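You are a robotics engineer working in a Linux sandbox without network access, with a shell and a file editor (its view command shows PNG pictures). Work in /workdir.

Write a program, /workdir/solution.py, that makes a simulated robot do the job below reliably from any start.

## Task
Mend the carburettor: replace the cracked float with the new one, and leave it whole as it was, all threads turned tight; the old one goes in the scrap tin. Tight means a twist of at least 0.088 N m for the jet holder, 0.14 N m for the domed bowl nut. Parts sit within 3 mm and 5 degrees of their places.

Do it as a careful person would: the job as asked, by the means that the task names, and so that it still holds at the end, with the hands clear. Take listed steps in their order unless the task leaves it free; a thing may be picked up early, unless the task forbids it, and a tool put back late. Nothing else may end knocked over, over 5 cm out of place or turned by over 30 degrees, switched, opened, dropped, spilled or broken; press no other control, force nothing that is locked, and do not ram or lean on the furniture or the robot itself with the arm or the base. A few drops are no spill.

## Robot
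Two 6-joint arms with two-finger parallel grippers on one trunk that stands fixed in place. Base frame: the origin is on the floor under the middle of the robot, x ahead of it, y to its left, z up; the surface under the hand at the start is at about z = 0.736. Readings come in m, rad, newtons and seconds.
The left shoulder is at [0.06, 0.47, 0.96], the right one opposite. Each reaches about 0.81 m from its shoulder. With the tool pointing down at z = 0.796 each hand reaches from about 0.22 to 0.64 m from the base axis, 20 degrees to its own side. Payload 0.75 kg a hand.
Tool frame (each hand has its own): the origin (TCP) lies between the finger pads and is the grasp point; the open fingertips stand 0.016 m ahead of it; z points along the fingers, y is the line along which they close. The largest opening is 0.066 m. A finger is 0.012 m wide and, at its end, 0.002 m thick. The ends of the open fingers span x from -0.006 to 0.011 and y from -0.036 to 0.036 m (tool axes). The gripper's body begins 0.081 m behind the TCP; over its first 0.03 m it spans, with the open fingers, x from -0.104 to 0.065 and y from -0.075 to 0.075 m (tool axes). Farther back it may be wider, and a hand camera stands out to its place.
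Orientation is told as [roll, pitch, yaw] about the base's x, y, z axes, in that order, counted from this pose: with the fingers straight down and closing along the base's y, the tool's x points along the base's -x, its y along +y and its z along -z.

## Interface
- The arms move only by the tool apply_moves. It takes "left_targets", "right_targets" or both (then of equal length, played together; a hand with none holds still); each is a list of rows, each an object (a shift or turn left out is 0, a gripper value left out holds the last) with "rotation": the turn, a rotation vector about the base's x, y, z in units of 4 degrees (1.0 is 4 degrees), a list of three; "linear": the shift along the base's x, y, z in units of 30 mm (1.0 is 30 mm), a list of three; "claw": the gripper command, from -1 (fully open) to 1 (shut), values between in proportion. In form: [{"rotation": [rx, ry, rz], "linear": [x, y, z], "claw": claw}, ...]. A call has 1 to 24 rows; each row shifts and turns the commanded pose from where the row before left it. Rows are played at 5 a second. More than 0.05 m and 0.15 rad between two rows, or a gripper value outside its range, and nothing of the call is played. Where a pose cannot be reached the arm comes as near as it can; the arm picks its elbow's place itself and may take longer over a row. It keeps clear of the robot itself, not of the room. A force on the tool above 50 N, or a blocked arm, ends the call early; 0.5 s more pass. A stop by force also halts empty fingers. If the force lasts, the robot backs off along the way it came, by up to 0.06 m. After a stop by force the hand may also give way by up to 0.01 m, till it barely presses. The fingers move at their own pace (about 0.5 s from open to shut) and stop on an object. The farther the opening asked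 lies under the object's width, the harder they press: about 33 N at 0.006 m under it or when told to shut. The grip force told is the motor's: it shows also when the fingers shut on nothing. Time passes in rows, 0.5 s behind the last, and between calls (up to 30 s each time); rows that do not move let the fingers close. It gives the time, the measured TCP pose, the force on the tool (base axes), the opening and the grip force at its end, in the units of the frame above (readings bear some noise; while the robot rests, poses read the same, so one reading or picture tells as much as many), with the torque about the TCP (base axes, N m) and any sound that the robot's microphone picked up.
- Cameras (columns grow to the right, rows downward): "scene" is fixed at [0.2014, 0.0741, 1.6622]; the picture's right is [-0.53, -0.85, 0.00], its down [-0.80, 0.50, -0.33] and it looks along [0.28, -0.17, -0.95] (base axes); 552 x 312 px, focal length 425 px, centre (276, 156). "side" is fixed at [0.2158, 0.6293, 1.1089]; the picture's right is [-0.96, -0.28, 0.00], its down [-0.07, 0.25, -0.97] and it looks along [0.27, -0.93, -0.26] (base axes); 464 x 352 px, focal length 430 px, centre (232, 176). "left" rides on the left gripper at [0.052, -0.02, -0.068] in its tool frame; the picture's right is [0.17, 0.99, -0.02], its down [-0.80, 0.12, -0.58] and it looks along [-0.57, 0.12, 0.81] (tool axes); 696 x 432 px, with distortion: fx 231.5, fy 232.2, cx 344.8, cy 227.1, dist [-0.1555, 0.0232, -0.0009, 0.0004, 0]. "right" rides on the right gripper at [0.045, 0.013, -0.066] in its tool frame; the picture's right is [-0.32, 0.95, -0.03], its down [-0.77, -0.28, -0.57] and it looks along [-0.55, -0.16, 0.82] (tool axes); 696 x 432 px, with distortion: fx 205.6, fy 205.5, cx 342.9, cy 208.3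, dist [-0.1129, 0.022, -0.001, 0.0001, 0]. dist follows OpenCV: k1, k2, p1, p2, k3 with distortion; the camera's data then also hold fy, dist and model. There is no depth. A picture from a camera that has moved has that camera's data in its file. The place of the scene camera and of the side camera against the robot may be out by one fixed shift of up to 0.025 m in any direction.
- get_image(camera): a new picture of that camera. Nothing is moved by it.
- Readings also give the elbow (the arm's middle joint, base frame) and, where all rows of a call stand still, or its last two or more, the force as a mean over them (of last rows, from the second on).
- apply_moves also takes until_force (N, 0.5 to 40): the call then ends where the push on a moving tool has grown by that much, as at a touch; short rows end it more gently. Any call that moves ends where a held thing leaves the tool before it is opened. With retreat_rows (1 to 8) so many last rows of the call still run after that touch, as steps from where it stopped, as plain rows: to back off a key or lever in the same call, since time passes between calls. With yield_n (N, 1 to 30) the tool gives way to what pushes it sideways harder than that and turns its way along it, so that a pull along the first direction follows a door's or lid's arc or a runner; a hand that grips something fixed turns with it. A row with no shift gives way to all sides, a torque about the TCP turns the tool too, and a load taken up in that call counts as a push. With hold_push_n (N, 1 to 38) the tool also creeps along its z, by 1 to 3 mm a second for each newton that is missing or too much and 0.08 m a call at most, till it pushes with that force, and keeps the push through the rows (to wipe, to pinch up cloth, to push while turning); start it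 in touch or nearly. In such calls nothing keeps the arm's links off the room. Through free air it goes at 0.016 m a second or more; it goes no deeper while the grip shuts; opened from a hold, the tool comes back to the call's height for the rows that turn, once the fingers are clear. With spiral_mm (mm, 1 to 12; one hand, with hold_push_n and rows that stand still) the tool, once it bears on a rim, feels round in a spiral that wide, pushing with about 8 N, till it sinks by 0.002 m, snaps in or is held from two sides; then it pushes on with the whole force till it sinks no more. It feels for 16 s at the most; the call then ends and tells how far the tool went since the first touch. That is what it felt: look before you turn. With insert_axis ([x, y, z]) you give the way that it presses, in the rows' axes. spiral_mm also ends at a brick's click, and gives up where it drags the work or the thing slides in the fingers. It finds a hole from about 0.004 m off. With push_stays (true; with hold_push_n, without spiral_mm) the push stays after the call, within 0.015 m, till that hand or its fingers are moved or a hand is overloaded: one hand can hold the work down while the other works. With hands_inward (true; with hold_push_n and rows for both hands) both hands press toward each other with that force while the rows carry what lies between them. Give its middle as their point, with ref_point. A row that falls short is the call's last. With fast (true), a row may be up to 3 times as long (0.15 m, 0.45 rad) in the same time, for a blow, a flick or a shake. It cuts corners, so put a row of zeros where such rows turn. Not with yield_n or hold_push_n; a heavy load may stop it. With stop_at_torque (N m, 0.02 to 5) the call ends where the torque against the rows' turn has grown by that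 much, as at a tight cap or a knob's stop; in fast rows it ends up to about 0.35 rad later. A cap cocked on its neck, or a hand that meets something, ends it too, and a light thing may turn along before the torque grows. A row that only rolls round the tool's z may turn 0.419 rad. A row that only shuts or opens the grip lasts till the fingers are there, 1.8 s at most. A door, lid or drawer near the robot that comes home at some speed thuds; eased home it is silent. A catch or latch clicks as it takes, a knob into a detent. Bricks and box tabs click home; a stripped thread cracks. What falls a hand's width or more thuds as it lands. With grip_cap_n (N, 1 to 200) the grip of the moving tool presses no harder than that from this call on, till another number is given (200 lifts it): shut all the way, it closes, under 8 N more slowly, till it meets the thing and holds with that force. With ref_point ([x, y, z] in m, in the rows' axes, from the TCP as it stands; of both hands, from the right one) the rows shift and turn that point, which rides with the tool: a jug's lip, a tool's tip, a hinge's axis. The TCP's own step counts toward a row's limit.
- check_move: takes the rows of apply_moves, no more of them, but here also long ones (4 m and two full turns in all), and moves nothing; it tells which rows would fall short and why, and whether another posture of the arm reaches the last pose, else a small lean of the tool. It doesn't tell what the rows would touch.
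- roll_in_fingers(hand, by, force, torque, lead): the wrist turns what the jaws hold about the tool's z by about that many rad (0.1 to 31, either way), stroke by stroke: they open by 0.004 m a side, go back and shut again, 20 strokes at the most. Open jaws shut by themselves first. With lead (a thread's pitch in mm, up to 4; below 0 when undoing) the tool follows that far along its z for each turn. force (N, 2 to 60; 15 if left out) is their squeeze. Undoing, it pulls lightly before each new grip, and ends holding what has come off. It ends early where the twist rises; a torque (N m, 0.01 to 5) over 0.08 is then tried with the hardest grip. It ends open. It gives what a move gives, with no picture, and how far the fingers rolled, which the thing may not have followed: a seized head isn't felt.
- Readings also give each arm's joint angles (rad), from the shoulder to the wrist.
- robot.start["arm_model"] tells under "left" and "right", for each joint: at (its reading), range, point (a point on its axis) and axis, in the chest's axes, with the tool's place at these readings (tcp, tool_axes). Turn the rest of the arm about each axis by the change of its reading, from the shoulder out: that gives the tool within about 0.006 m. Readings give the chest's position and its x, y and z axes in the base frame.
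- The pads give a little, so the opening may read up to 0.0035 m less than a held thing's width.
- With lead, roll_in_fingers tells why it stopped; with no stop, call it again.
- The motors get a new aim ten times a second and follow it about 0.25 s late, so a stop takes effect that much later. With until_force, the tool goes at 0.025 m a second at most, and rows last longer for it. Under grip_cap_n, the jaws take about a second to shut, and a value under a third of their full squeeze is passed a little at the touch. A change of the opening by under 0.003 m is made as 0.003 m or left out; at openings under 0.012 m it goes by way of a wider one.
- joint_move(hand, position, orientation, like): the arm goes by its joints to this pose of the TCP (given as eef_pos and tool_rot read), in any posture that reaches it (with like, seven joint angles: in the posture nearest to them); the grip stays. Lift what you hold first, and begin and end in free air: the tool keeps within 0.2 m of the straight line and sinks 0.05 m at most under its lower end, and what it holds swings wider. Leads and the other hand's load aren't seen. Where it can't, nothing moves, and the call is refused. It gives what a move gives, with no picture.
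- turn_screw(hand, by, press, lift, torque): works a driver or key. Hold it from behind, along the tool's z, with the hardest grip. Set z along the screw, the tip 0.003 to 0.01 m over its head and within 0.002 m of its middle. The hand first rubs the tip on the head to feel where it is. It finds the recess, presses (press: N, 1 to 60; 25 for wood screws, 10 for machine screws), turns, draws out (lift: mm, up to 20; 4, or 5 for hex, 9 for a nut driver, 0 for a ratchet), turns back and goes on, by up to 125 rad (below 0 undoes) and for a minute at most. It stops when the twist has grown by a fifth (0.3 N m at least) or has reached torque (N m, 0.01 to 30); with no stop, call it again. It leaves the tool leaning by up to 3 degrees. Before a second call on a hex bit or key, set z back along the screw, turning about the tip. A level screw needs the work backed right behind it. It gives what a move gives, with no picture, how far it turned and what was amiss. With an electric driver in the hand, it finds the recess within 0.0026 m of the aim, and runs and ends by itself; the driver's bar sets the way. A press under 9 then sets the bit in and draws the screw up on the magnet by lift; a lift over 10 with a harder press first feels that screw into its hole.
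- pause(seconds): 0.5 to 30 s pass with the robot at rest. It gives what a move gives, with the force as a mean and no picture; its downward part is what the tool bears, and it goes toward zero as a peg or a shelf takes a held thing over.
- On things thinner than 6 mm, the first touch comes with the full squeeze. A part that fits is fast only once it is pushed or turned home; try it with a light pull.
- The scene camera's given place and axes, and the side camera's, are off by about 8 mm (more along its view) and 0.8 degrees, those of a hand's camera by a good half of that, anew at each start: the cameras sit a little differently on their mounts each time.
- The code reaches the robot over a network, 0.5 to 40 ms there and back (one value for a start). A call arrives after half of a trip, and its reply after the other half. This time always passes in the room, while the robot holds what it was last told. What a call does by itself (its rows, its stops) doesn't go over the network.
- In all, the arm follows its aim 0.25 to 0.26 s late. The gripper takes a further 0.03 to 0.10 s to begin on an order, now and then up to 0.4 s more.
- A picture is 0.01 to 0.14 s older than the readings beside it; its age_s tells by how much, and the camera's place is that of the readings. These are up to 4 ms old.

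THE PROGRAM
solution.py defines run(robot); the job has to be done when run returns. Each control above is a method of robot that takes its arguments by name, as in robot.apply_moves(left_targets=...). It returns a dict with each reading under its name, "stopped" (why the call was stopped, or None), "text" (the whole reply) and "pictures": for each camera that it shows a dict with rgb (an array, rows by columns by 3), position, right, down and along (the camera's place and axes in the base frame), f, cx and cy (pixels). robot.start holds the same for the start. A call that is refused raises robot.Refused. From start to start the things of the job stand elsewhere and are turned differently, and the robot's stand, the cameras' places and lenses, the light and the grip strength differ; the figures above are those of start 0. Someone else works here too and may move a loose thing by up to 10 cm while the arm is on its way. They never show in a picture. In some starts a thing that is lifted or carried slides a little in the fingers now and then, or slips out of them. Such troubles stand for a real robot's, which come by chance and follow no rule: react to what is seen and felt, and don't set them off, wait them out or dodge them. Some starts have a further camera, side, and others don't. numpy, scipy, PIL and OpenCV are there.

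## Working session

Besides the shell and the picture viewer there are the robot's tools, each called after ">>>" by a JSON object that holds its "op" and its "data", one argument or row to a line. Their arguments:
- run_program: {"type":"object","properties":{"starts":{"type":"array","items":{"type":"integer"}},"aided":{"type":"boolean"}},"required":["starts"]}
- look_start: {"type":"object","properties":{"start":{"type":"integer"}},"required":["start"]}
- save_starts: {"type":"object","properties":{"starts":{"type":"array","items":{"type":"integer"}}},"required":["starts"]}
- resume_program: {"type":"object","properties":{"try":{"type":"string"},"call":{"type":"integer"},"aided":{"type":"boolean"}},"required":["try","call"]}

Start 0 reads:
clock: 0.0
left_eef_pos: [0.3391, 0.1033, 1.0151]
left_tool_rot: [0.009, 0.009, -0.002]
left_contact_force: [0.1, 0.1, 0.2]
left_moment: [-0.02, 0.03, 0.0]
left_gripper_width: 0.0659
left_grip_force: 0.2
left_joint angles: [0.92, 0.368, 0.0, 1.215, 0.002, 1.573, 0.916]
left_elbow: [0.1591, 0.34, 1.218]
right_eef_pos: [0.346, -0.2353, 1.0531]
right_tool_rot: [-0.011, 0.01, 0.0]
right_contact_force: [0.3, -0.1, -0.6]
right_moment: [0.02, -0.02, 0.01]
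right_gripper_width: 0.0659
right_grip_force: 0.0
right_joint angles: [0.688, 0.044, 0.0, 1.541, 0.0, 1.571, 0.686]
right_elbow: [0.1159, -0.4241, 1.257]
chest position: [-0.0, 0.0001, 0.9601]
chest axes: [[1.0, 0.0, 0.0], [0.0, 1.0, 0.0], [0.0, 0.0, 1.0]]
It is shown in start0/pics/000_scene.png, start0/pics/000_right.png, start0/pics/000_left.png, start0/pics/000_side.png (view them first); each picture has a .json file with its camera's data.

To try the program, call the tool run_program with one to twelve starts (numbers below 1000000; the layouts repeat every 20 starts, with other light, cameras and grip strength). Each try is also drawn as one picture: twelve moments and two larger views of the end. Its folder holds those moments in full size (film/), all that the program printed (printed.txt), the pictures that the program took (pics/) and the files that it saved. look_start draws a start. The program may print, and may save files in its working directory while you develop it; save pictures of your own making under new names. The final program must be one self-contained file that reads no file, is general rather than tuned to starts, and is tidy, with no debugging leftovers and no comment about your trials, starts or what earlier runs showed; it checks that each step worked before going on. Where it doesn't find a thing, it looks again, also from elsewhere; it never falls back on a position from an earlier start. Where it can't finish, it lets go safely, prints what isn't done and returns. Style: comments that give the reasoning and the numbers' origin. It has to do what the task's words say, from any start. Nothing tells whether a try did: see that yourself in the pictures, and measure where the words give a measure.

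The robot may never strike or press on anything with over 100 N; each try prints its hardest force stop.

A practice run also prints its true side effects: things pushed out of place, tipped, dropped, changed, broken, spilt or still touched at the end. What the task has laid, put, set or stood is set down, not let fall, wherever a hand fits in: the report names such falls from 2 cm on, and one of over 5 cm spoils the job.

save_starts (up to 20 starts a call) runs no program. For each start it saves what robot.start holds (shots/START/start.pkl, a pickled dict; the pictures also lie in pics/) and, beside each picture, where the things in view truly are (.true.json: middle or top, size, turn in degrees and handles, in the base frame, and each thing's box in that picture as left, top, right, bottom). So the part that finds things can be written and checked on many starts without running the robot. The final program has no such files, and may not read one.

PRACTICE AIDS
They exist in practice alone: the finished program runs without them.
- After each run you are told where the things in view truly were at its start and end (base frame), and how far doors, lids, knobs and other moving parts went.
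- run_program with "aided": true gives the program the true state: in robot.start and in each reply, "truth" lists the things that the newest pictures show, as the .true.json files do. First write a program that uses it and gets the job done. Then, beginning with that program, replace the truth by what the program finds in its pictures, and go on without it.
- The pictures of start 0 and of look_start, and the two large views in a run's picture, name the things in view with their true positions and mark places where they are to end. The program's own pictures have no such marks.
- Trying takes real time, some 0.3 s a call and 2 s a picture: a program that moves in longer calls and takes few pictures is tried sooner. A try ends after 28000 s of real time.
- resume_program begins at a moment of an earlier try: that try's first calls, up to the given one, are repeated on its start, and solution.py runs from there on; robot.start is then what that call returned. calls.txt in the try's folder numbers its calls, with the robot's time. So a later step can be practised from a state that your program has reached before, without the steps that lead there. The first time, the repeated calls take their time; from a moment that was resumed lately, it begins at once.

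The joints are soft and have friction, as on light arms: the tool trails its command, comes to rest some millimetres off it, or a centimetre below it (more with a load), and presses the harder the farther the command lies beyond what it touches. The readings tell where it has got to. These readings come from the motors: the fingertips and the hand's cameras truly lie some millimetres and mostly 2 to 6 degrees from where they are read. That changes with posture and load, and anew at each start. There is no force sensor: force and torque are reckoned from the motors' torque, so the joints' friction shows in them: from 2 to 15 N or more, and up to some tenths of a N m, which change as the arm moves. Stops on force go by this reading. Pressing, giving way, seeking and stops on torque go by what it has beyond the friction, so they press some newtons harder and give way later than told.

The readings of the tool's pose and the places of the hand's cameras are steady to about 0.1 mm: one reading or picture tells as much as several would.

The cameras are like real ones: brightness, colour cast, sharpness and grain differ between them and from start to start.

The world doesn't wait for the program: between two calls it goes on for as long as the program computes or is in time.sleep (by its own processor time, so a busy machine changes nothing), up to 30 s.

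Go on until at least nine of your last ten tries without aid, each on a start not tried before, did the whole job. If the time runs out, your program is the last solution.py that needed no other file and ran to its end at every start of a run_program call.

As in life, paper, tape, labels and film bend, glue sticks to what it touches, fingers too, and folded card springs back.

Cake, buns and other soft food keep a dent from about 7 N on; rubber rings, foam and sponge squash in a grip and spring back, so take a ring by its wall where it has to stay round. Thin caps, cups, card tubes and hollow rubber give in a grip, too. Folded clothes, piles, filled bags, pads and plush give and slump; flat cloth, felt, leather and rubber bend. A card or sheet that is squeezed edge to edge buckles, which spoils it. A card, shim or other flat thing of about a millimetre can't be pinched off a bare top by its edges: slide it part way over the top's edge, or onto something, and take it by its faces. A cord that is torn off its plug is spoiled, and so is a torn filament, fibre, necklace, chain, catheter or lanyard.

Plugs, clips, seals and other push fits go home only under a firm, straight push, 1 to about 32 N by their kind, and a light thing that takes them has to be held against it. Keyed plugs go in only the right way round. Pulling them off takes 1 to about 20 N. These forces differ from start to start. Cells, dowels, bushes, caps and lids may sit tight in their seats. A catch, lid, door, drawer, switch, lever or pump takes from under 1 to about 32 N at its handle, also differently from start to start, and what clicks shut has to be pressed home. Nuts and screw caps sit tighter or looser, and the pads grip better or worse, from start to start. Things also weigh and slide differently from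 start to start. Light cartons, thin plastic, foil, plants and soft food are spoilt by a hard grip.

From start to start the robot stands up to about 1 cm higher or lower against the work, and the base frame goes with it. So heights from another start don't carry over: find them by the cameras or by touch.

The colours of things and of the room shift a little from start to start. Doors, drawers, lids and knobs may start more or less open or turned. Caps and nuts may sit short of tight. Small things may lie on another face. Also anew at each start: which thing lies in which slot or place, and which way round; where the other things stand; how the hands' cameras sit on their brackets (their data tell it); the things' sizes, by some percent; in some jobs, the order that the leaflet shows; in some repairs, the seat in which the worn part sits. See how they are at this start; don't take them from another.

```bash
cd /workdir; ls -laR . | head -50; cat start0/pics/*.json; nproc; free -g; python3 -c "import cv2,numpy,scipy;print(cv2.__version__,numpy.__version__,scipy.__version__)"; pip list 2>/dev/null
```

```text
.:
total 16
drwxr-xr-x  4 agent agent 4096 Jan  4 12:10 .
drwxr-xr-x 22 root  root  4096 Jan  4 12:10 ..
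drwxr-xr-x  2 agent agent 4096 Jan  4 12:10 pics
drwxr-xr-x  3 agent agent 4096 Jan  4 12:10 start0

./pics:
total 8
drwxr-xr-x 2 agent agent 4096 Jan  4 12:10 .
drwxr-xr-x 4 agent agent 4096 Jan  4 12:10 ..

./start0:
total 12
drwxr-xr-x 3 agent agent 4096 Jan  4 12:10 .
drwxr-xr-x 4 agent agent 4096 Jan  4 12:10 ..
drwxr-xr-x 2 agent agent 4096 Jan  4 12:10 pics

./start0/pics:
total 1296
drwxr-xr-x 2 agent agent   4096 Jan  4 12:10 .
drwxr-xr-x 3 agent agent   4096 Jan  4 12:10 ..
-rw-r--r-- 1 agent agent    275 Jan  1  1970 000_left.json
-rw-r--r-- 1 agent agent 394799 Jan  1  1970 000_left.png
-rw-r--r-- 1 agent agent    275 Jan  1  1970 000_right.json
-rw-r--r-- 1 agent agent 360125 Jan  1  1970 000_right.png
-rw-r--r-- 1 agent agent    199 Jan  1  1970 000_scene.json
-rw-r--r-- 1 agent agent 283479 Jan  1  1970 000_scene.png
-rw-r--r-- 1 agent agent    198 Jan  1  1970 000_side.json
-rw-r--r-- 1 agent agent 255733 Jan  1  1970 000_side.png
{"position": [0.2898, 0.0813, 1.084], "right": [-0.1662, 0.9855, 0.0336], "down": [0.8083, 0.1168, 0.5771], "along": [0.5648, 0.1231, -0.816], "f": 231.5, "cx": 344.8, "cy": 227.1, "fy": 232.2, "dist": [-0.1555, 0.0232, -0.0009, 0.0004, 0], "model": "radial", "age_s": 0.052}{"position": [0.3009, -0.2215, 1.1178], "right": [0.3229, 0.9463, 0.015], "down": [0.7781, -0.2745, 0.5649], "along": [0.5387, -0.1708, -0.825], "f": 205.6, "cx": 342.9, "cy": 208.3, "fy": 205.5, "dist": [-0.1129, 0.022, -0.001, 0.0001, 0], "model": "radial", "age_s": 0.024}{"position": [0.2014, 0.0741, 1.6622], "right": [-0.5318, -0.8469, 0.0], "down": [-0.8009, 0.5029, -0.3251], "along": [0.2753, -0.1729, -0.9457], "f": 425.3, "cx": 276.0, "cy": 156.0, "age_s": 0.096}{"position": [0.2158, 0.6293, 1.1089], "right": [-0.9604, -0.2787, 0.0], "down": [-0.0714,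 0.2459, -0.9667], "along": [0.2694, -0.9284, -0.256], "f": 429.8, "cx": 232.0, "cy": 176.0, "age_s": 0.096}2
               total        used        free      shared  buff/cache   available
Mem:               3           0           3           0           0           3
Swap:              0           0           0
4.12.0 2.3.5 1.16.1
```

View /workdir/start0/pics/000_scene.png

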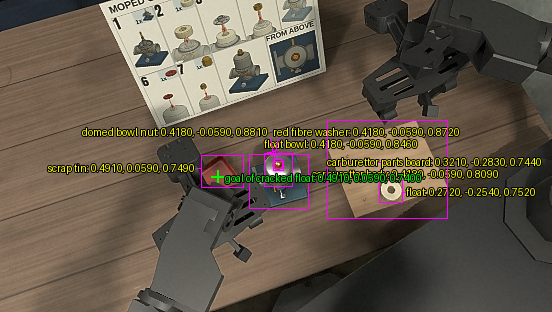

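View /workdir/start0/pics/000_right.png

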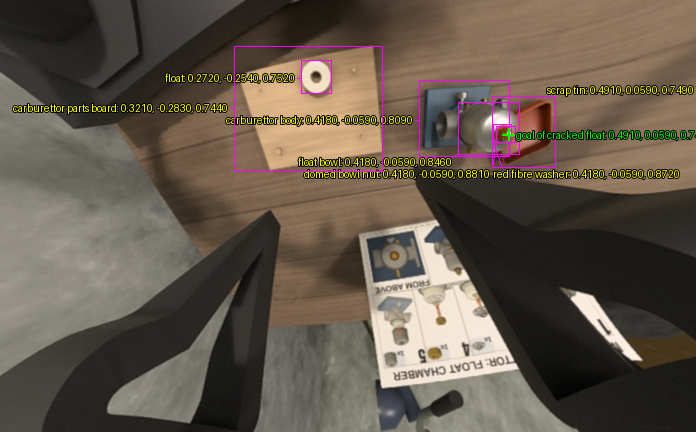

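View /workdir/start0/pics/000_left.png

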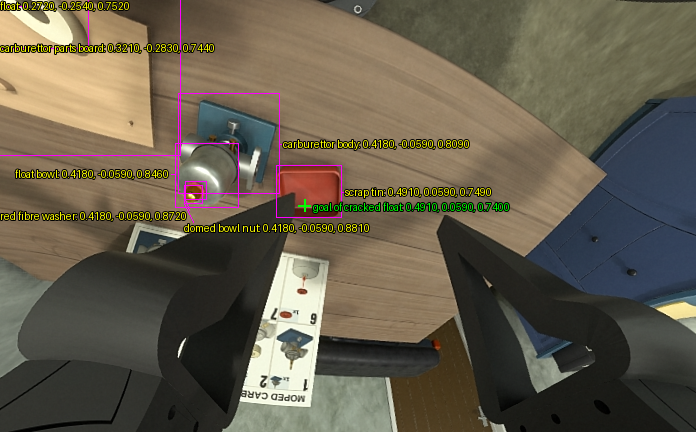

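View /workdir/start0/pics/000_side.png

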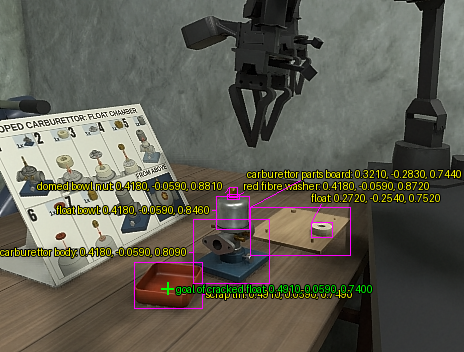

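>>> {"op": "save_starts", "data": {
  "starts": [0,1,2,3,4,5,6,7,8,9,10,11,12,13,14,15,16,17,18,19]
}}

```text
shots/0: start.pkl, pics/000_scene.true.json, pics/000_right.true.json, pics/000_left.true.json, pics/000_side.true.json
shots/1: start.pkl, pics/000_scene.true.json, pics/000_right.true.json, pics/000_left.true.json, pics/000_side.true.json
shots/2: start.pkl, pics/000_scene.true.json, pics/000_right.true.json, pics/000_left.true.json, pics/000_side.true.json
shots/3: start.pkl, pics/000_scene.true.json, pics/000_right.true.json, pics/000_left.true.json, pics/000_side.true.json
shots/4: start.pkl, pics/000_scene.true.json, pics/000_right.true.json, pics/000_left.true.json, pics/000_side.true.json
shots/5: start.pkl, pics/000_scene.true.json, pics/000_right.true.json, pics/000_left.true.json, pics/000_side.true.json
shots/6: start.pkl, pics/000_scene.true.json, pics/000_right.true.json, pics/000_left.true.json, pics/000_side.true.json
shots/7: start.pkl, pics/000_scene.true.json, pics/000_right.true.json, pics/000_left.true.json, pics/000_side.true.json
shots/8: start.pkl, pics/000_scene.true.json, pics/000_right.true.json, pics/000_left.true.json, pics/000_side.true.json
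shots/9: start.pkl, pics/000_scene.true.json, pics/000_right.true.json, pics/000_left.true.json, pics/000_side.true.json
shots/10: start.pkl, pics/000_scene.true.json, pics/000_right.true.json, pics/000_left.true.json, pics/000_side.true.json
shots/11: start.pkl, pics/000_scene.true.json, pics/000_right.true.json, pics/000_left.true.json, pics/000_side.true.json
shots/12: start.pkl, pics/000_scene.true.json, pics/000_right.true.json, pics/000_left.true.json, pics/000_side.true.json
shots/13: start.pkl, pics/000_scene.true.json, pics/000_right.true.json, pics/000_left.true.json, pics/000_side.true.json
shots/14: start.pkl, pics/000_scene.true.json, pics/000_right.true.json, pics/000_left.true.json, pics/000_side.true.json
shots/15: start.pkl, pics/000_scene.true.json, pics/000_right.true.json, pics/000_left.true.json, pics/000_side.true.json
shots/16: start.pkl, pics/000_scene.true.json, pics/000_right.true.json, pics/000_left.true.json, pics/000_side.true.json
shots/17: start.pkl, pics/000_scene.true.json, pics/000_right.true.json, pics/000_left.true.json, pics/000_side.true.json
shots/18: start.pkl, pics/000_scene.true.json, pics/000_right.true.json, pics/000_left.true.json, pics/000_side.true.json
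shots/19: start.pkl, pics/000_scene.true.json, pics/000_right.true.json, pics/000_left.true.json, pics/000_side.true.json
```

```bash
cd /workdir; ls shots/0 shots/0/pics; cat shots/0/pics/000_scene.true.json; echo; python3 -c "
import pickle,pprint
s=pickle.load(open('shots/0/start.pkl','rb'))
for k,v in s.items():
    if k=='pictures':
        for c,p in v.items(): print(c,{a:(b if a!='rgb' else (b.shape,b.dtype)) for a,b in p.items()})
    else: print(k,':',v)
"
```

```text
shots/0:
pics
start.pkl

shots/0/pics:
000_left.json
000_left.png
000_left.true.json
000_right.json
000_right.png
000_right.true.json
000_scene.json
000_scene.png
000_scene.true.json
000_side.json
000_side.png
000_side.true.json
{"time_s": 0.0, "things": [{"name": "carburettor body", "centre": [0.418, -0.059, 0.809], "size": [0.109, 0.099, 0.146], "yaw": -107.0, "tilt": 0, "foot_top_z": [0.736, 0.882], "box": [249, 154, 308, 208]}, {"name": "float", "centre": [0.272, -0.254, 0.752], "size": [0.045, 0.045, 0.017], "yaw": -121.0, "tilt": 0, "foot_top_z": [0.744, 0.761], "box": [379, 180, 402, 202]}, {"name": "float bowl", "centre": [0.418, -0.059, 0.846], "size": [0.057, 0.057, 0.05], "yaw": -107.0, "tilt": 0, "foot_top_z": [0.821, 0.871], "box": [264, 153, 292, 186]}, {"name": "red fibre washer", "centre": [0.418, -0.059, 0.872], "size": [0.021, 0.021, 0.003], "yaw": -107.0, "tilt": 0, "foot_top_z": [0.871, 0.874], "box": [273, 161, 283, 170]}, {"name": "domed bowl nut", "centre": [0.418, -0.059, 0.881], "size": [0.014, 0.016, 0.015], "yaw": -107.0, "tilt": 0, "foot_top_z": [0.874, 0.889], "box": [274, 159, 282, 168]}, {"name": "scrap tin", "top": [0.491, 0.059, 0.74], "size": [0.093, 0.083], "yaw": -85.0}, {"name": "scrap tin", "centre": [0.491, 0.059, 0.749], "size": [0.099, 0.089, 0.026], "yaw":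 -85.0, "tilt": 0, "foot_top_z": [0.736, 0.762], "box": [201, 155, 243, 187]}, {"name": "carburettor parts board", "centre": [0.321, -0.283, 0.744], "size": [0.218, 0.169, 0.016], "yaw": -104.0, "tilt": 0, "foot_top_z": [0.736, 0.752], "box": [327, 120, 447, 218]}]}
stopped : None
text : clock: 0.0
left_eef_pos: [0.3391, 0.1033, 1.0151]
left_tool_rot: [0.009, 0.009, -0.002]
left_contact_force: [0.1, 0.1, 0.2]
left_moment: [-0.02, 0.03, 0.0]
left_gripper_width: 0.0659
left_grip_force: 0.2
left_joint angles: [0.92, 0.368, 0.0, 1.215, 0.002, 1.573, 0.916]
left_elbow: [0.1591, 0.34, 1.218]
right_eef_pos: [0.346, -0.2353, 1.0531]
right_tool_rot: [-0.011, 0.01, 0.0]
right_contact_force: [0.3, -0.1, -0.6]
right_moment: [0.02, -0.02, 0.01]
right_gripper_width: 0.0659
right_grip_force: 0.0
right_joint angles: [0.688, 0.044, 0.0, 1.541, 0.0, 1.571, 0.686]
right_elbow: [0.1159, -0.4241, 1.257]
chest position: [-0.0, 0.0001, 0.9601]
chest axes: [[1.0, 0.0, 0.0], [0.0, 1.0, 0.0], [0.0, 0.0, 1.0]]
clock : 0.0
left_eef_pos : [0.3391, 0.1033, 1.0151]
left_tool_rot : [0.009, 0.009, -0.002]
left_contact_force : [0.1, 0.1, 0.2]
left_moment : [-0.02, 0.03, 0.0]
left_gripper_width : 0.0659
left_grip_force : 0.2
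left_joint angles : [0.92, 0.368, 0.0, 1.215, 0.002, 1.573, 0.916]
left_elbow : [0.1591, 0.34, 1.218]
right_eef_pos : [0.346, -0.2353, 1.0531]
right_tool_rot : [-0.011, 0.01, 0.0]
right_contact_force : [0.3, -0.1, -0.6]
right_moment : [0.02, -0.02, 0.01]
right_gripper_width : 0.0659
right_grip_force : 0.0
right_joint angles : [0.688, 0.044, 0.0, 1.541, 0.0, 1.571, 0.686]
right_elbow : [0.1159, -0.4241, 1.257]
chest position : [-0.0, 0.0001, 0.9601]
chest axes : [[1.0, 0.0, 0.0], [0.0, 1.0, 0.0], [0.0, 0.0, 1.0]]
scene {'position': array([0.2014, 0.0741, 1.6622]), 'right': array([-0.5318, -0.8469,  0.    ]), 'down': array([-0.8009,  0.5029, -0.3251]), 'along': array([ 0.2753, -0.1729, -0.9457]), 'f': 425.3, 'cx': 276.0, 'cy': 156.0, 'age_s': 0.096, 'rgb': ((312, 552, 3), dtype('uint8'))}
right {'position': array([ 0.3009, -0.2215,  1.1178]), 'right': array([0.3229, 0.9463, 0.015 ]), 'down': array([ 0.7781, -0.2745,  0.5649]), 'along': array([ 0.5387, -0.1708, -0.825 ]), 'f': 205.6, 'cx': 342.9, 'cy': 208.3, 'fy': 205.5, 'dist': array([-1.129e-01,  2.200e-02, -1.000e-03,  1.000e-04,  0.000e+00]), 'model': 'radial', 'age_s': 0.024, 'rgb': ((432, 696, 3), dtype('uint8'))}
left {'position': array([0.2898, 0.0813, 1.084 ]), 'right': array([-0.1662,  0.9855,  0.0336]), 'down': array([0.8083, 0.1168, 0.5771]), 'along': array([ 0.5648,  0.1231, -0.816 ]), 'f': 231.5, 'cx': 344.8, 'cy': 227.1, 'fy': 232.2, 'dist': array([-0.1555,  0.0232, -0.0009,  0.0004,  0.    ]), 'model': 'radial', 'age_s': 0.052, 'rgb': ((432, 696, 3), dtype('uint8'))}
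side {'position': array([0.2158, 0.6293, 1.1089]), 'right': array([-0.9604, -0.2787,  0.    ]), 'down': array([-0.0714,  0.2459, -0.9667]), 'along': array([ 0.2694, -0.9284, -0.256 ]), 'f': 429.8, 'cx': 232.0, 'cy': 176.0, 'age_s': 0.096, 'rgb': ((352, 464, 3), dtype('uint8'))}
arm_model : {'left': {'at': [0.92014, 0.36826, 0.00017, 1.2144, 0.00209, 1.57254, 0.917], 'range': [[-3.05433, 3.05433], [-1.81514, 1.22173], [0.0, 0.0], [0.03491, 3.10669], [-3.05433, 3.05433], [-1.8326, 2.19911], [-3.05433, 3.05433]], 'point': [[0.06, 0.47, -0.0481], [0.06, 0.47, 0.0], [0.06, 0.47, 0.0], [0.1591, 0.3399, 0.2584], [0.2802, 0.1807, 0.2561], [0.3408, 0.1012, 0.2549], [0.3398, 0.1022, 0.1502]], 'axis': [[0.0, 0.0, -1.0], [0.7957, 0.6058, 0.0], [0.0, 0.0, 0.0], [0.7957, 0.6058, 0.0], [-0.6057, 0.7956, 0.0118], [0.7956, 0.6058, -0.002], [0.0098, -0.0096, 0.9999]], 'slides': [False, False, False, False, False, False, False], 'tcp': [0.3389, 0.1031, 0.0552], 'tool_axes': [[-1.0, 0.0022, 0.0091], [0.0023, 1.0, 0.0095], [-0.009, 0.0096, -0.9999]]}, 'right': {'at': [0.68714, 0.04416, 0.0, 1.54147, -0.00087, 1.5701, 0.68557], 'range': [[-3.05433, 3.05433], [-1.81514, 1.22173], [0.0, 0.0], [0.03491, 3.10669], [-3.05433, 3.05433], [-1.8326, 2.19911], [-3.05433, 3.05433]], 'point': [[0.06, -0.47, -0.048], [0.06, -0.47, 0.0], [0.06, -0.47, 0.0], [0.1162, -0.4238, 0.2971], [0.2708, -0.297, 0.2941], [0.3481, -0.2336, 0.2926], [0.347, -0.2346, 0.1879]], 'axis': [[0.0, 0.0, 1.0], [-0.6344, 0.773, 0.0], [0.0, 0.0, 0.0], [-0.6344, 0.773, 0.0], [0.7729, 0.6343, -0.0148], [-0.6344, 0.773, -0.0008], [-0.0105, -0.0097, -0.9999]], 'slides': [False, False, False, False, False, False, False], 'tcp': [0.3461, -0.2355, 0.0929], 'tool_axes': [[-1.0, -0.0008, 0.0097], [-0.0009, 1.0, -0.0096], [-0.0097, -0.0097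, -0.9999]]}}
```

```bash
cd /workdir; python3 -c "
import pickle,json
import numpy as np, cv2
ims=[]
for i in range(20):
    s=pickle.load(open(f'shots/{i}/start.pkl','rb'))
    print(i,list(s['pictures']), s['left_eef_pos'], s['right_eef_pos'], s['pictures']['scene']['position'],s['pictures']['scene']['rgb'].shape, s['pictures']['right']['rgb'].shape)
    seen={}
    for c in s['pictures']:
        t=json.load(open(f'shots/{i}/pics/000_{c}.true.json'))
        for o in (t if isinstance(t,list) else t['things']):
            seen[o['name']]=o
    for n,o in seen.items(): print('   ',{k:v for k,v in o.items() if k!='box'})
    ims.append(cv2.resize(s['pictures']['scene']['rgb'],(552,312)))
M=np.vstack([np.hstack(ims[r*4:r*4+4]) for r in range(5)])
cv2.imwrite('pics/scenes.png',M[:,:,::-1])
" | cut -c1-220 | head -60
```

```text
0 ['scene', 'right', 'left', 'side'] [0.3391, 0.1033, 1.0151] [0.346, -0.2353, 1.0531] [0.2014 0.0741 1.6622] (312, 552, 3) (432, 696, 3)
    {'name': 'carburettor body', 'centre': [0.418, -0.059, 0.809], 'size': [0.109, 0.099, 0.146], 'yaw': -107.0, 'tilt': 0, 'foot_top_z': [0.736, 0.882]}
    {'name': 'float', 'centre': [0.272, -0.254, 0.752], 'size': [0.045, 0.045, 0.017], 'yaw': -121.0, 'tilt': 0, 'foot_top_z': [0.744, 0.761]}
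    {'name': 'float bowl', 'centre': [0.418, -0.059, 0.846], 'size': [0.057, 0.057, 0.05], 'yaw': -107.0, 'tilt': 0, 'foot_top_z': [0.821, 0.871]}
    {'name': 'red fibre washer', 'centre': [0.418, -0.059, 0.872], 'size': [0.021, 0.021, 0.003], 'yaw': -107.0, 'tilt': 0, 'foot_top_z': [0.871, 0.874]}
    {'name': 'domed bowl nut', 'centre': [0.418, -0.059, 0.881], 'size': [0.014, 0.016, 0.015], 'yaw': -107.0, 'tilt': 0, 'foot_top_z': [0.874, 0.889]}
    {'name': 'scrap tin', 'centre': [0.491, 0.059, 0.749], 'size': [0.099, 0.089, 0.026], 'yaw': -85.0, 'tilt': 0, 'foot_top_z': [0.736, 0.762]}
    {'name': 'carburettor parts board', 'centre': [0.321, -0.283, 0.744], 'size': [0.218, 0.169, 0.016], 'yaw': -104.0, 'tilt': 0, 'foot_top_z': [0.736, 0.752]}
1 ['scene', 'right', 'left', 'side'] [0.3216, 0.1486, 1.0427] [0.3235, -0.1443, 1.0448] [ 0.4122 -0.1593  1.6968] (312, 552, 3) (432, 696, 3)
    {'name': 'carburettor body', 'centre': [0.435, -0.051, 0.806], 'size': [0.11, 0.1, 0.147], 'yaw': -96.0, 'tilt': 0, 'foot_top_z': [0.732, 0.879]}
    {'name': 'float', 'centre': [0.373, -0.168, 0.749], 'size': [0.046, 0.046, 0.017], 'yaw': -100.0, 'tilt': 0, 'foot_top_z': [0.74, 0.757]}
    {'name': 'float bowl', 'centre': [0.435, -0.051, 0.843], 'size': [0.058, 0.058, 0.05], 'yaw': -96.0, 'tilt': 0, 'foot_top_z': [0.818, 0.868]}
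    {'name': 'red fibre washer', 'centre': [0.435, -0.051, 0.87], 'size': [0.021, 0.021, 0.003], 'yaw': -96.0, 'tilt': 0, 'foot_top_z': [0.868, 0.871]}
    {'name': 'domed bowl nut', 'centre': [0.435, -0.051, 0.879], 'size': [0.014, 0.016, 0.015], 'yaw': -96.0, 'tilt': 0, 'foot_top_z': [0.871, 0.887]}
    {'name': 'scrap tin', 'centre': [0.467, 0.115, 0.744], 'size': [0.107, 0.092, 0.024], 'yaw': -73.0, 'tilt': 0, 'foot_top_z': [0.732, 0.756]}
    {'name': 'carburettor parts board', 'centre': [0.401, -0.26, 0.74], 'size': [0.22, 0.17, 0.016], 'yaw': -93.0, 'tilt': 0, 'foot_top_z': [0.732, 0.748]}
2 ['scene', 'right', 'left', 'side'] [0.3737, 0.1868, 1.0231] [0.339, -0.1026, 1.0224] [0.095  0.0334 1.69  ] (312, 552, 3) (432, 696, 3)
    {'name': 'carburettor body', 'centre': [0.345, -0.001, 0.817], 'size': [0.107, 0.097, 0.143], 'yaw': -79.0, 'tilt': 0, 'foot_top_z': [0.746, 0.889]}
    {'name': 'float', 'centre': [0.404, -0.256, 0.762], 'size': [0.044, 0.044, 0.017], 'yaw': -23.0, 'tilt': 0, 'foot_top_z': [0.754, 0.77]}
    {'name': 'float bowl', 'centre': [0.345, -0.001, 0.854], 'size': [0.056, 0.056, 0.049], 'yaw': -79.0, 'tilt': 0, 'foot_top_z': [0.829, 0.878]}
    {'name': 'red fibre washer', 'centre': [0.345, -0.001, 0.879], 'size': [0.02, 0.02, 0.003], 'yaw': -79.0, 'tilt': 0, 'foot_top_z': [0.878, 0.881]}
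    {'name': 'domed bowl nut', 'centre': [0.345, -0.001, 0.888], 'size': [0.014, 0.016, 0.015], 'yaw': -79.0, 'tilt': 0, 'foot_top_z': [0.881, 0.896]}
    {'name': 'scrap tin', 'centre': [0.479, 0.072, 0.758], 'size': [0.1, 0.094, 0.024], 'yaw': -102.0, 'tilt': 0, 'foot_top_z': [0.746, 0.77]}
    {'name': 'carburettor parts board', 'centre': [0.451, -0.285, 0.754], 'size': [0.214, 0.165, 0.016], 'yaw': -85.0, 'tilt': 0, 'foot_top_z': [0.746, 0.761]}
3 ['scene', 'right', 'left', 'side'] [0.3573, 0.2184, 1.0141] [0.2806, -0.0739, 1.0632] [0.1246 0.0072 1.6648] (312, 552, 3) (432, 696, 3)
    {'name': 'carburettor body', 'centre': [0.327, 0.028, 0.806], 'size': [0.109, 0.099, 0.146], 'yaw': -111.0, 'tilt': 0, 'foot_top_z': [0.733, 0.88]}
    {'name': 'float', 'centre': [0.286, -0.176, 0.75], 'size': [0.045, 0.045, 0.017], 'yaw': 71.0, 'tilt': 0, 'foot_top_z': [0.741, 0.758]}
    {'name': 'float bowl', 'centre': [0.327, 0.028, 0.844], 'size': [0.057, 0.057, 0.05], 'yaw': -111.0, 'tilt': 0, 'foot_top_z': [0.819, 0.869]}
    {'name': 'red fibre washer', 'centre': [0.327, 0.028, 0.87], 'size': [0.021, 0.021, 0.003], 'yaw': -111.0, 'tilt': 0, 'foot_top_z': [0.869, 0.872]}
    {'name': 'domed bowl nut', 'centre': [0.327, 0.028, 0.879], 'size': [0.014, 0.016, 0.015], 'yaw': -111.0, 'tilt': 0, 'foot_top_z': [0.871, 0.887]}
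    {'name': 'scrap tin', 'centre': [0.376, 0.204, 0.746], 'size': [0.101, 0.087, 0.026], 'yaw': -72.0, 'tilt': 0, 'foot_top_z': [0.733, 0.76]}
    {'name': 'carburettor parts board', 'centre': [0.337, -0.197, 0.741], 'size': [0.219, 0.169, 0.016], 'yaw': -93.0, 'tilt': 0, 'foot_top_z': [0.733, 0.749]}
    {'name': 'carburettor leaflet', 'centre': [0.633, 0.04, 0.866], 'size': [0.42, 0.193, 0.265], 'yaw': -90.0, 'tilt': 0, 'foot_top_z': [0.733, 0.999]}
4 ['scene', 'right', 'left', 'side'] [0.3459, 0.0771, 1.0252] [0.3825, -0.3344, 1.0902] [ 0.0892 -0.2115  1.6718] (312, 552, 3) (432, 696, 3)
    {'name': 'carburettor body', 'centre': [0.373, -0.107, 0.82], 'size': [0.107, 0.097, 0.143], 'yaw': -83.0, 'tilt': 0, 'foot_top_z': [0.749, 0.892]}
    {'name': 'float', 'centre': [0.325, -0.29, 0.765], 'size': [0.044, 0.044, 0.017], 'yaw': 153.0, 'tilt': 0, 'foot_top_z': [0.757, 0.773]}
    {'name': 'float bowl', 'centre': [0.373, -0.107, 0.857], 'size': [0.056, 0.056, 0.049], 'yaw': -83.0, 'tilt': 0, 'foot_top_z': [0.832, 0.881]}
    {'name': 'red fibre washer', 'centre': [0.373, -0.107, 0.883], 'size': [0.02, 0.02, 0.003], 'yaw': -83.0, 'tilt': 0, 'foot_top_z': [0.881, 0.884]}
    {'name': 'domed bowl nut', 'centre': [0.373, -0.107, 0.891], 'size': [0.014, 0.016, 0.015], 'yaw': -83.0, 'tilt': 0, 'foot_top_z': [0.884, 0.899]}
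    {'name': 'scrap tin', 'centre': [0.386, 0.045, 0.761], 'size': [0.104, 0.086, 0.025], 'yaw': -83.0, 'tilt': 0, 'foot_top_z': [0.749, 0.774]}
    {'name': 'carburettor parts board', 'centre': [0.328, -0.345, 0.757], 'size': [0.214, 0.165, 0.016], 'yaw': -103.0, 'tilt': 0, 'foot_top_z': [0.749, 0.764]}
5 ['scene', 'right', 'left', 'side'] [0.3376, 0.1061, 1.0137] [0.3358, -0.2503, 1.0795] [ 0.3785 -0.0155  1.7439] (312, 552, 3) (432, 696, 3)
    {'name': 'carburettor body', 'centre': [0.318, -0.075, 0.809], 'size': [0.106, 0.097, 0.142], 'yaw': -87.0, 'tilt': 0, 'foot_top_z': [0.738, 0.88]}
    {'name': 'float', 'centre': [0.287, -0.24, 0.754], 'size': [0.044, 0.044, 0.016], 'yaw': 175.0, 'tilt': 0, 'foot_top_z': [0.746, 0.762]}
    {'name': 'float bowl', 'centre': [0.318, -0.075, 0.846], 'size': [0.056, 0.056, 0.048], 'yaw': -87.0, 'tilt': 0, 'foot_top_z': [0.821, 0.87]}
    {'name': 'red fibre washer', 'centre': [0.318, -0.075, 0.871], 'size': [0.02, 0.02, 0.003], 'yaw': -87.0, 'tilt': 0, 'foot_top_z': [0.87, 0.873]}
    {'name': 'domed bowl nut', 'centre': [0.318, -0.075, 0.88], 'size': [0.014, 0.016, 0.015], 'yaw': -87.0, 'tilt': 0, 'foot_top_z': [0.873, 0.887]}
    {'name': 'scrap tin', 'centre': [0.383, 0.067, 0.75], 'size': [0.099, 0.09, 0.024], 'yaw': -66.0, 'tilt': 0, 'foot_top_z': [0.738, 0.763]}
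    {'name': 'carburettor parts board', 'centre': [0.318, -0.271, 0.746], 'size': [0.213, 0.164, 0.015], 'yaw': -95.0, 'tilt': 0, 'foot_top_z': [0.738, 0.754]}
    {'name': 'carburettor leaflet', 'centre': [0.668, -0.163, 0.871], 'size': [0.42, 0.193, 0.265], 'yaw': -84.0, 'tilt': 0, 'foot_top_z': [0.738, 1.004]}
6 ['scene', 'right', 'left', 'side'] [0.2862, 0.0493, 1.0432] [0.349, -0.2304, 1.0399] [ 0.1894 -0.1007  1.6898] (312, 552, 3) (432, 696, 3)
    {'name': 'carburettor body', 'centre': [0.322, -0.087, 0.814], 'size': [0.106, 0.097, 0.142], 'yaw': -106.0, 'tilt': 0, 'foot_top_z': [0.743, 0.885]}
    {'name': 'float', 'centre': [0.275, -0.252, 0.759], 'size': [0.044, 0.044, 0.016], 'yaw': 162.0, 'tilt': 0, 'foot_top_z': [0.751, 0.767]}
    {'name': 'float bowl', 'centre': [0.322, -0.087, 0.851], 'size': [0.056, 0.056, 0.048], 'yaw': -106.0, 'tilt': 0, 'foot_top_z': [0.826, 0.875]}
    {'name': 'red fibre washer', 'centre': [0.322, -0.087, 0.876], 'size': [0.02, 0.02, 0.003], 'yaw': -106.0, 'tilt': 0, 'foot_top_z': [0.875, 0.878]}
    {'name': 'domed bowl nut', 'centre': [0.322, -0.087, 0.885], 'size': [0.014, 0.016, 0.015], 'yaw': -106.0, 'tilt': 0, 'foot_top_z': [0.878, 0.893]}
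    {'name': 'scrap tin', 'centre': [0.358, 0.086, 0.755], 'size': [0.095, 0.085, 0.024], 'yaw': -94.0, 'tilt': 0, 'foot_top_z': [0.743, 0.767]}
    {'name': 'carburettor parts board', 'centre': [0.308, -0.275, 0.751], 'size': [0.213, 0.164, 0.015], 'yaw': -92.0, 'tilt': 0, 'foot_top_z': [0.743, 0.759]}
    {'name': 'carburettor leaflet', 'centre': [0.656, -0.139, 0.876], 'size': [0.42, 0.193, 0.265], 'yaw': -100.0, 'tilt': 0, 'foot_top_z': [0.743, 1.009]}
7 ['scene', 'right', 'left', 'side'] [0.3143, 0.1635, 1.0639] [0.3337, -0.119, 1.0428] [ 0.1303 -0.0051  1.7085] (312, 552, 3) (432, 696, 3)
```

```bash
cd /workdir; cat > tab.py <<'E'
import pickle,json
import numpy as np, cv2
ims=[]
for i in range(20):
    s=pickle.load(open(f'shots/{i}/start.pkl','rb'))
    seen={}
    for c in s['pictures']:
        t=json.load(open(f'shots/{i}/pics/000_{c}.true.json'))
        for o in t['things']:
            if 'centre' in o: seen[o['name']]=o
    g=lambda n:(seen[n]['centre'][:2],seen[n]['yaw']) if n in seen else None
    print(i,'side' in s['pictures'],'body',g('carburettor body'),seen['carburettor body']['foot_top_z'],'fl',g('float'),seen.get('float',{}).get('tilt'),'tin',g('scrap tin'),'board',g('carburettor parts board'),'leaf',g('carburettor leaflet'),[n for n in seen if n not in('carburettor body','float','scrap tin','carburettor parts board','carburettor leaflet','float bowl','red fibre washer','domed bowl nut')])
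    ims.append(cv2.resize(s['pictures']['scene']['rgb'],(552,312)))
M=np.vstack([np.hstack(ims[r*4:r*4+4]) for r in range(5)])
cv2.imwrite('pics/scenes.png',M[:,:,::-1])
E
python3 tab.py
```

```text
0 True body ([0.418, -0.059], -107.0) [0.736, 0.882] fl ([0.272, -0.254], -121.0) 0 tin ([0.491, 0.059], -85.0) board ([0.321, -0.283], -104.0) leaf None []
1 True body ([0.435, -0.051], -96.0) [0.732, 0.879] fl ([0.373, -0.168], -100.0) 0 tin ([0.467, 0.115], -73.0) board ([0.401, -0.26], -93.0) leaf None []
2 True body ([0.345, -0.001], -79.0) [0.746, 0.889] fl ([0.404, -0.256], -23.0) 0 tin ([0.479, 0.072], -102.0) board ([0.451, -0.285], -85.0) leaf None []
3 True body ([0.327, 0.028], -111.0) [0.733, 0.88] fl ([0.286, -0.176], 71.0) 0 tin ([0.376, 0.204], -72.0) board ([0.337, -0.197], -93.0) leaf ([0.633, 0.04], -90.0) []
4 True body ([0.373, -0.107], -83.0) [0.749, 0.892] fl ([0.325, -0.29], 153.0) 0 tin ([0.386, 0.045], -83.0) board ([0.328, -0.345], -103.0) leaf None []
5 True body ([0.318, -0.075], -87.0) [0.738, 0.88] fl ([0.287, -0.24], 175.0) 0 tin ([0.383, 0.067], -66.0) board ([0.318, -0.271], -95.0) leaf ([0.668, -0.163], -84.0) []
6 True body ([0.322, -0.087], -106.0) [0.743, 0.885] fl ([0.275, -0.252], 162.0) 0 tin ([0.358, 0.086], -94.0) board ([0.308, -0.275], -92.0) leaf ([0.656, -0.139], -100.0) []
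7 True body ([0.338, 0.016], -63.0) [0.738, 0.876] fl ([0.369, -0.182], 152.0) 0 tin ([0.474, 0.079], -78.0) board ([0.442, -0.23], -87.0) leaf None []
8 True body ([0.371, 0.011], -85.0) [0.747, 0.89] fl ([0.402, -0.224], -49.0) 0 tin ([0.44, 0.175], -39.0) board ([0.447, -0.18], -75.0) leaf ([0.723, 0.058], -74.0) []
9 True body ([0.326, -0.106], -63.0) [0.736, 0.878] fl ([0.386, -0.256], -34.0) 0 tin ([0.43, 0.067], -111.0) board ([0.395, -0.324], -93.0) leaf None []
10 True body ([0.336, -0.048], -122.0) [0.741, 0.881] fl ([0.314, -0.186], 8.0) 0 tin ([0.452, 0.036], -123.0) board ([0.316, -0.298], -112.0) leaf None []
11 True body ([0.383, -0.023], -82.0) [0.73, 0.873] fl ([0.37, -0.187], -105.0) 0 tin ([0.454, 0.13], -97.0) board ([0.353, -0.253], -105.0) leaf None []
12 True body ([0.389, -0.08], -106.0) [0.742, 0.888] fl ([0.275, -0.209], 126.0) 0 tin ([0.413, 0.06], -70.0) board ([0.263, -0.278], -102.0) leaf ([0.687, -0.12], -84.0) []
13 True body ([0.478, -0.074], -81.0) [0.734, 0.879] fl ([0.447, -0.289], 30.0) 0 tin ([0.464, 0.076], -89.0) board ([0.499, -0.296], -82.0) leaf None []
14 True body ([0.373, 0.069], -77.0) [0.74, 0.885] fl ([0.354, -0.153], -43.0) 0 tin ([0.473, 0.204], -84.0) board ([0.39, -0.186], -109.0) leaf None []
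15 True body ([0.371, -0.155], -82.0) [0.743, 0.883] fl ([0.346, -0.294], 3.0) 0 tin ([0.4, -0.022], -106.0) board ([0.371, -0.391], -94.0) leaf None []
16 True body ([0.358, -0.061], -83.0) [0.745, 0.89] fl ([0.288, -0.298], 154.0) 0 tin ([0.452, 0.079], -112.0) board ([0.33, -0.289], -95.0) leaf None []
17 True body ([0.312, 0.14], -70.0) [0.749, 0.885] fl ([0.33, -0.017], 51.0) 0 tin ([0.342, 0.279], -73.0) board ([0.393, -0.105], -78.0) leaf ([0.672, 0.206], -77.0) []
18 True body ([0.328, 0.002], -86.0) [0.731, 0.868] fl ([0.383, -0.324], -82.0) 0 tin ([0.51, 0.049], -121.0) board ([0.44, -0.296], -90.0) leaf None []
19 True body ([0.33, -0.07], -116.0) [0.744, 0.884] fl ([0.31, -0.337], 14.0) 0 tin ([0.465, 0.043], -97.0) board ([0.353, -0.365], -96.0) leaf None []
```

View /workdir/pics/scenes.png

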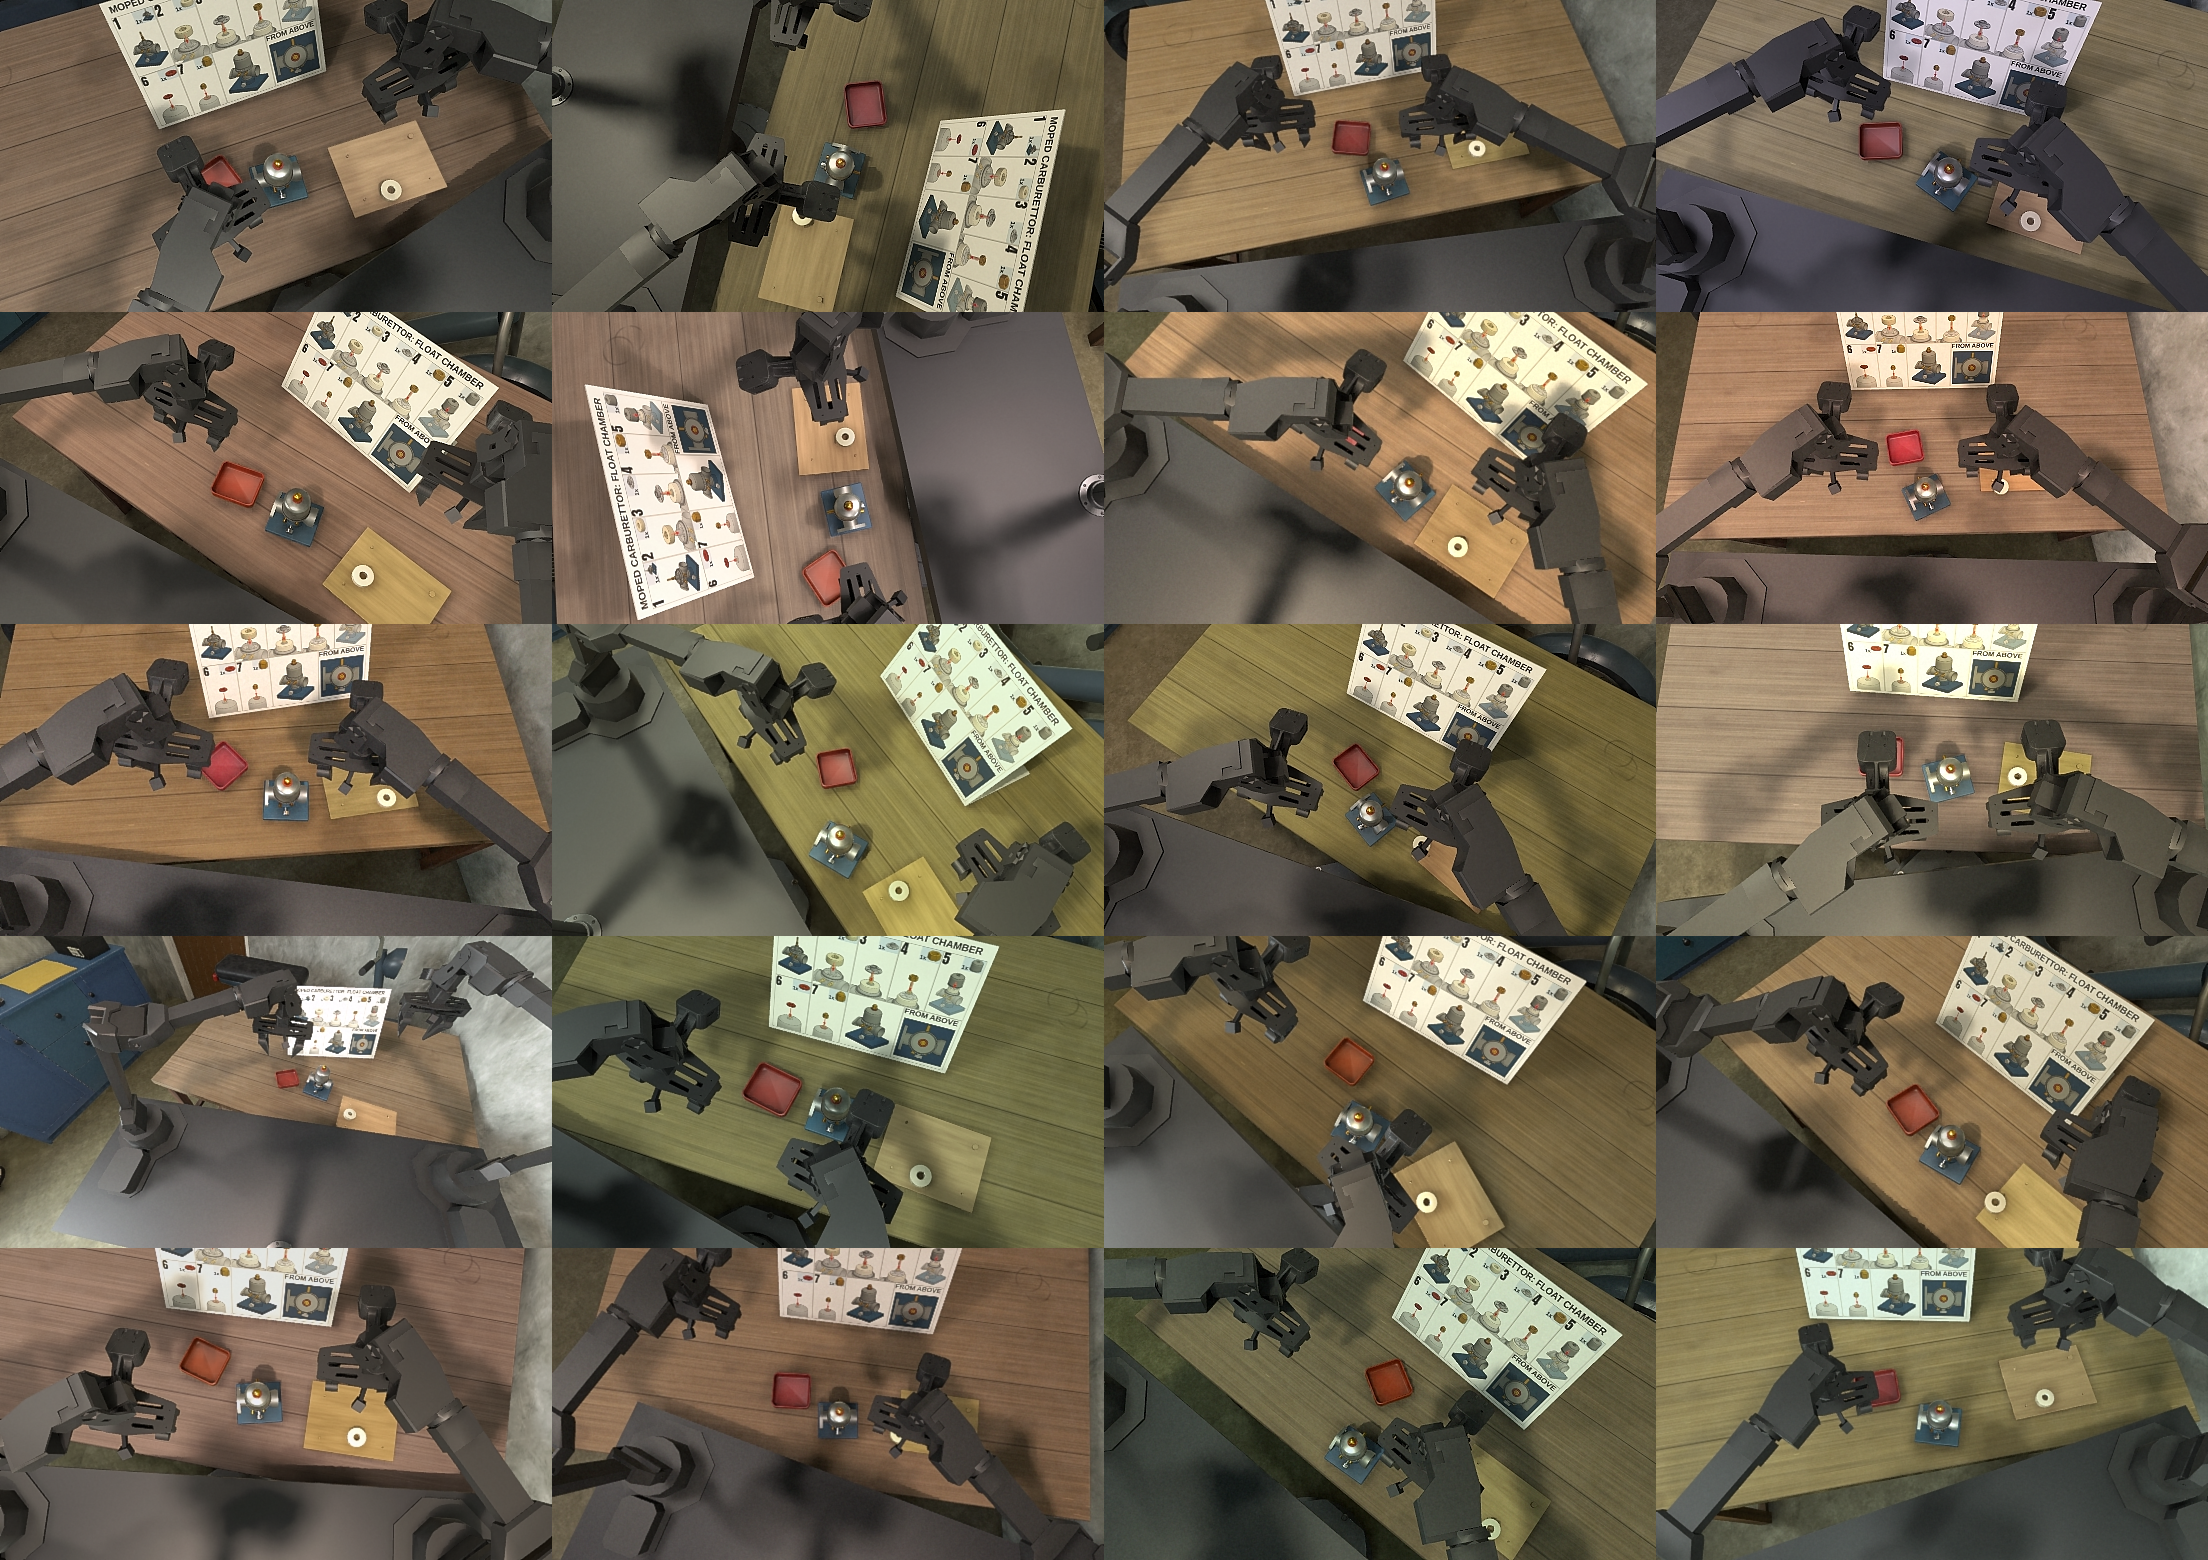

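```bash
cd /workdir; cat > base.py <<'E'
import numpy as np, cv2, pickle
from scipy.spatial.transform import Rotation as Rot
DOWN=np.diag([-1.,1.,-1.])
def rpy(r): return Rot.from_euler('xyz',r).as_matrix()@DOWN
class Arm:
    def __init__(s,robot,side):
        s.robot=robot; s.side=side; s.take(robot.start); s.cp=s.p.copy(); s.cR=s.R.copy()
    def take(s,r):
        s.r=r; h=s.side
        s.p=np.array(r[h+'_eef_pos']); s.R=rpy(r[h+'_tool_rot']); s.w=r[h+'_gripper_width']
        s.f=np.array(r[h+'_contact_force']); s.m=np.array(r[h+'_moment']); s.q=np.array(r[h+'_joint angles'])
        return r
    def go(s,p=None,R=None,claw=None,step=0.04,rstep=0.13,hold=0,**kw):
        p=s.cp if p is None else np.array(p,float); R=s.cR if R is None else R
        d=p-s.cp; rv=Rot.from_matrix(R@s.cR.T).as_rotvec()
        n=int(max(1,np.ceil(np.linalg.norm(d)/step),np.ceil(np.linalg.norm(rv)/rstep)))
        row={'linear':list(d/n/0.03),'rotation':list(np.degrees(rv)/n/4)}
        if claw is not None: row['claw']=claw
        rows=[row]*n+[{'linear':[0,0,0]}]*hold
        for i in range(0,len(rows),24):
            r=s.take(s.robot.apply_moves(**{s.side+'_targets':rows[i:i+24]},**kw))
            if r['stopped']: break
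        s.cp=p; s.cR=R
        print('go',np.round(p,4),'err',np.round((s.p-p)*1000,1),np.round(np.degrees(Rot.from_matrix(s.R@R.T).as_rotvec()),2),'f',s.f,'m',s.m,'w',s.w,r['stopped'],list(r.get('pictures',{})))
        return r
E
cat base.py > solution.py; cat >> solution.py <<'E'
def run(robot):
    A=Arm(robot,'right'); L=Arm(robot,'left')
    print(robot.start['truth'])
    log=[]
    def shot(c='right'):
        r=robot.get_image(camera=c); log.append(r); return r
    r=L.go([0.3,0.35,1.05])
    print(r['text']); print(r.keys())
    r=A.go([0.56,-0.2,0.93],rpy([0,-0.3,0]))
    r=shot(); print(r['text'],r.keys())
    A.go([0.62,-0.2,0.93],rpy([0,-0.9,0])); shot()
    A.go([0.62,-0.1,0.93],rpy([0,-0.9,0.2])); shot()
    A.go([0.418,-0.059,0.95],rpy([0,0,0])); shot()
    A.go([0.418,-0.059,0.915],rpy([0,0,0])); shot(); shot('side'); shot('scene')
    A.go([0.33,-0.27,0.93],rpy([0,0,0])); shot()
    A.go([0.33,-0.27,0.82],rpy([0,0,0])); shot()
    A.go(claw=1); shot()
    pickle.dump(log,open('log.pkl','wb'))
E
```

```text
(no output)
```

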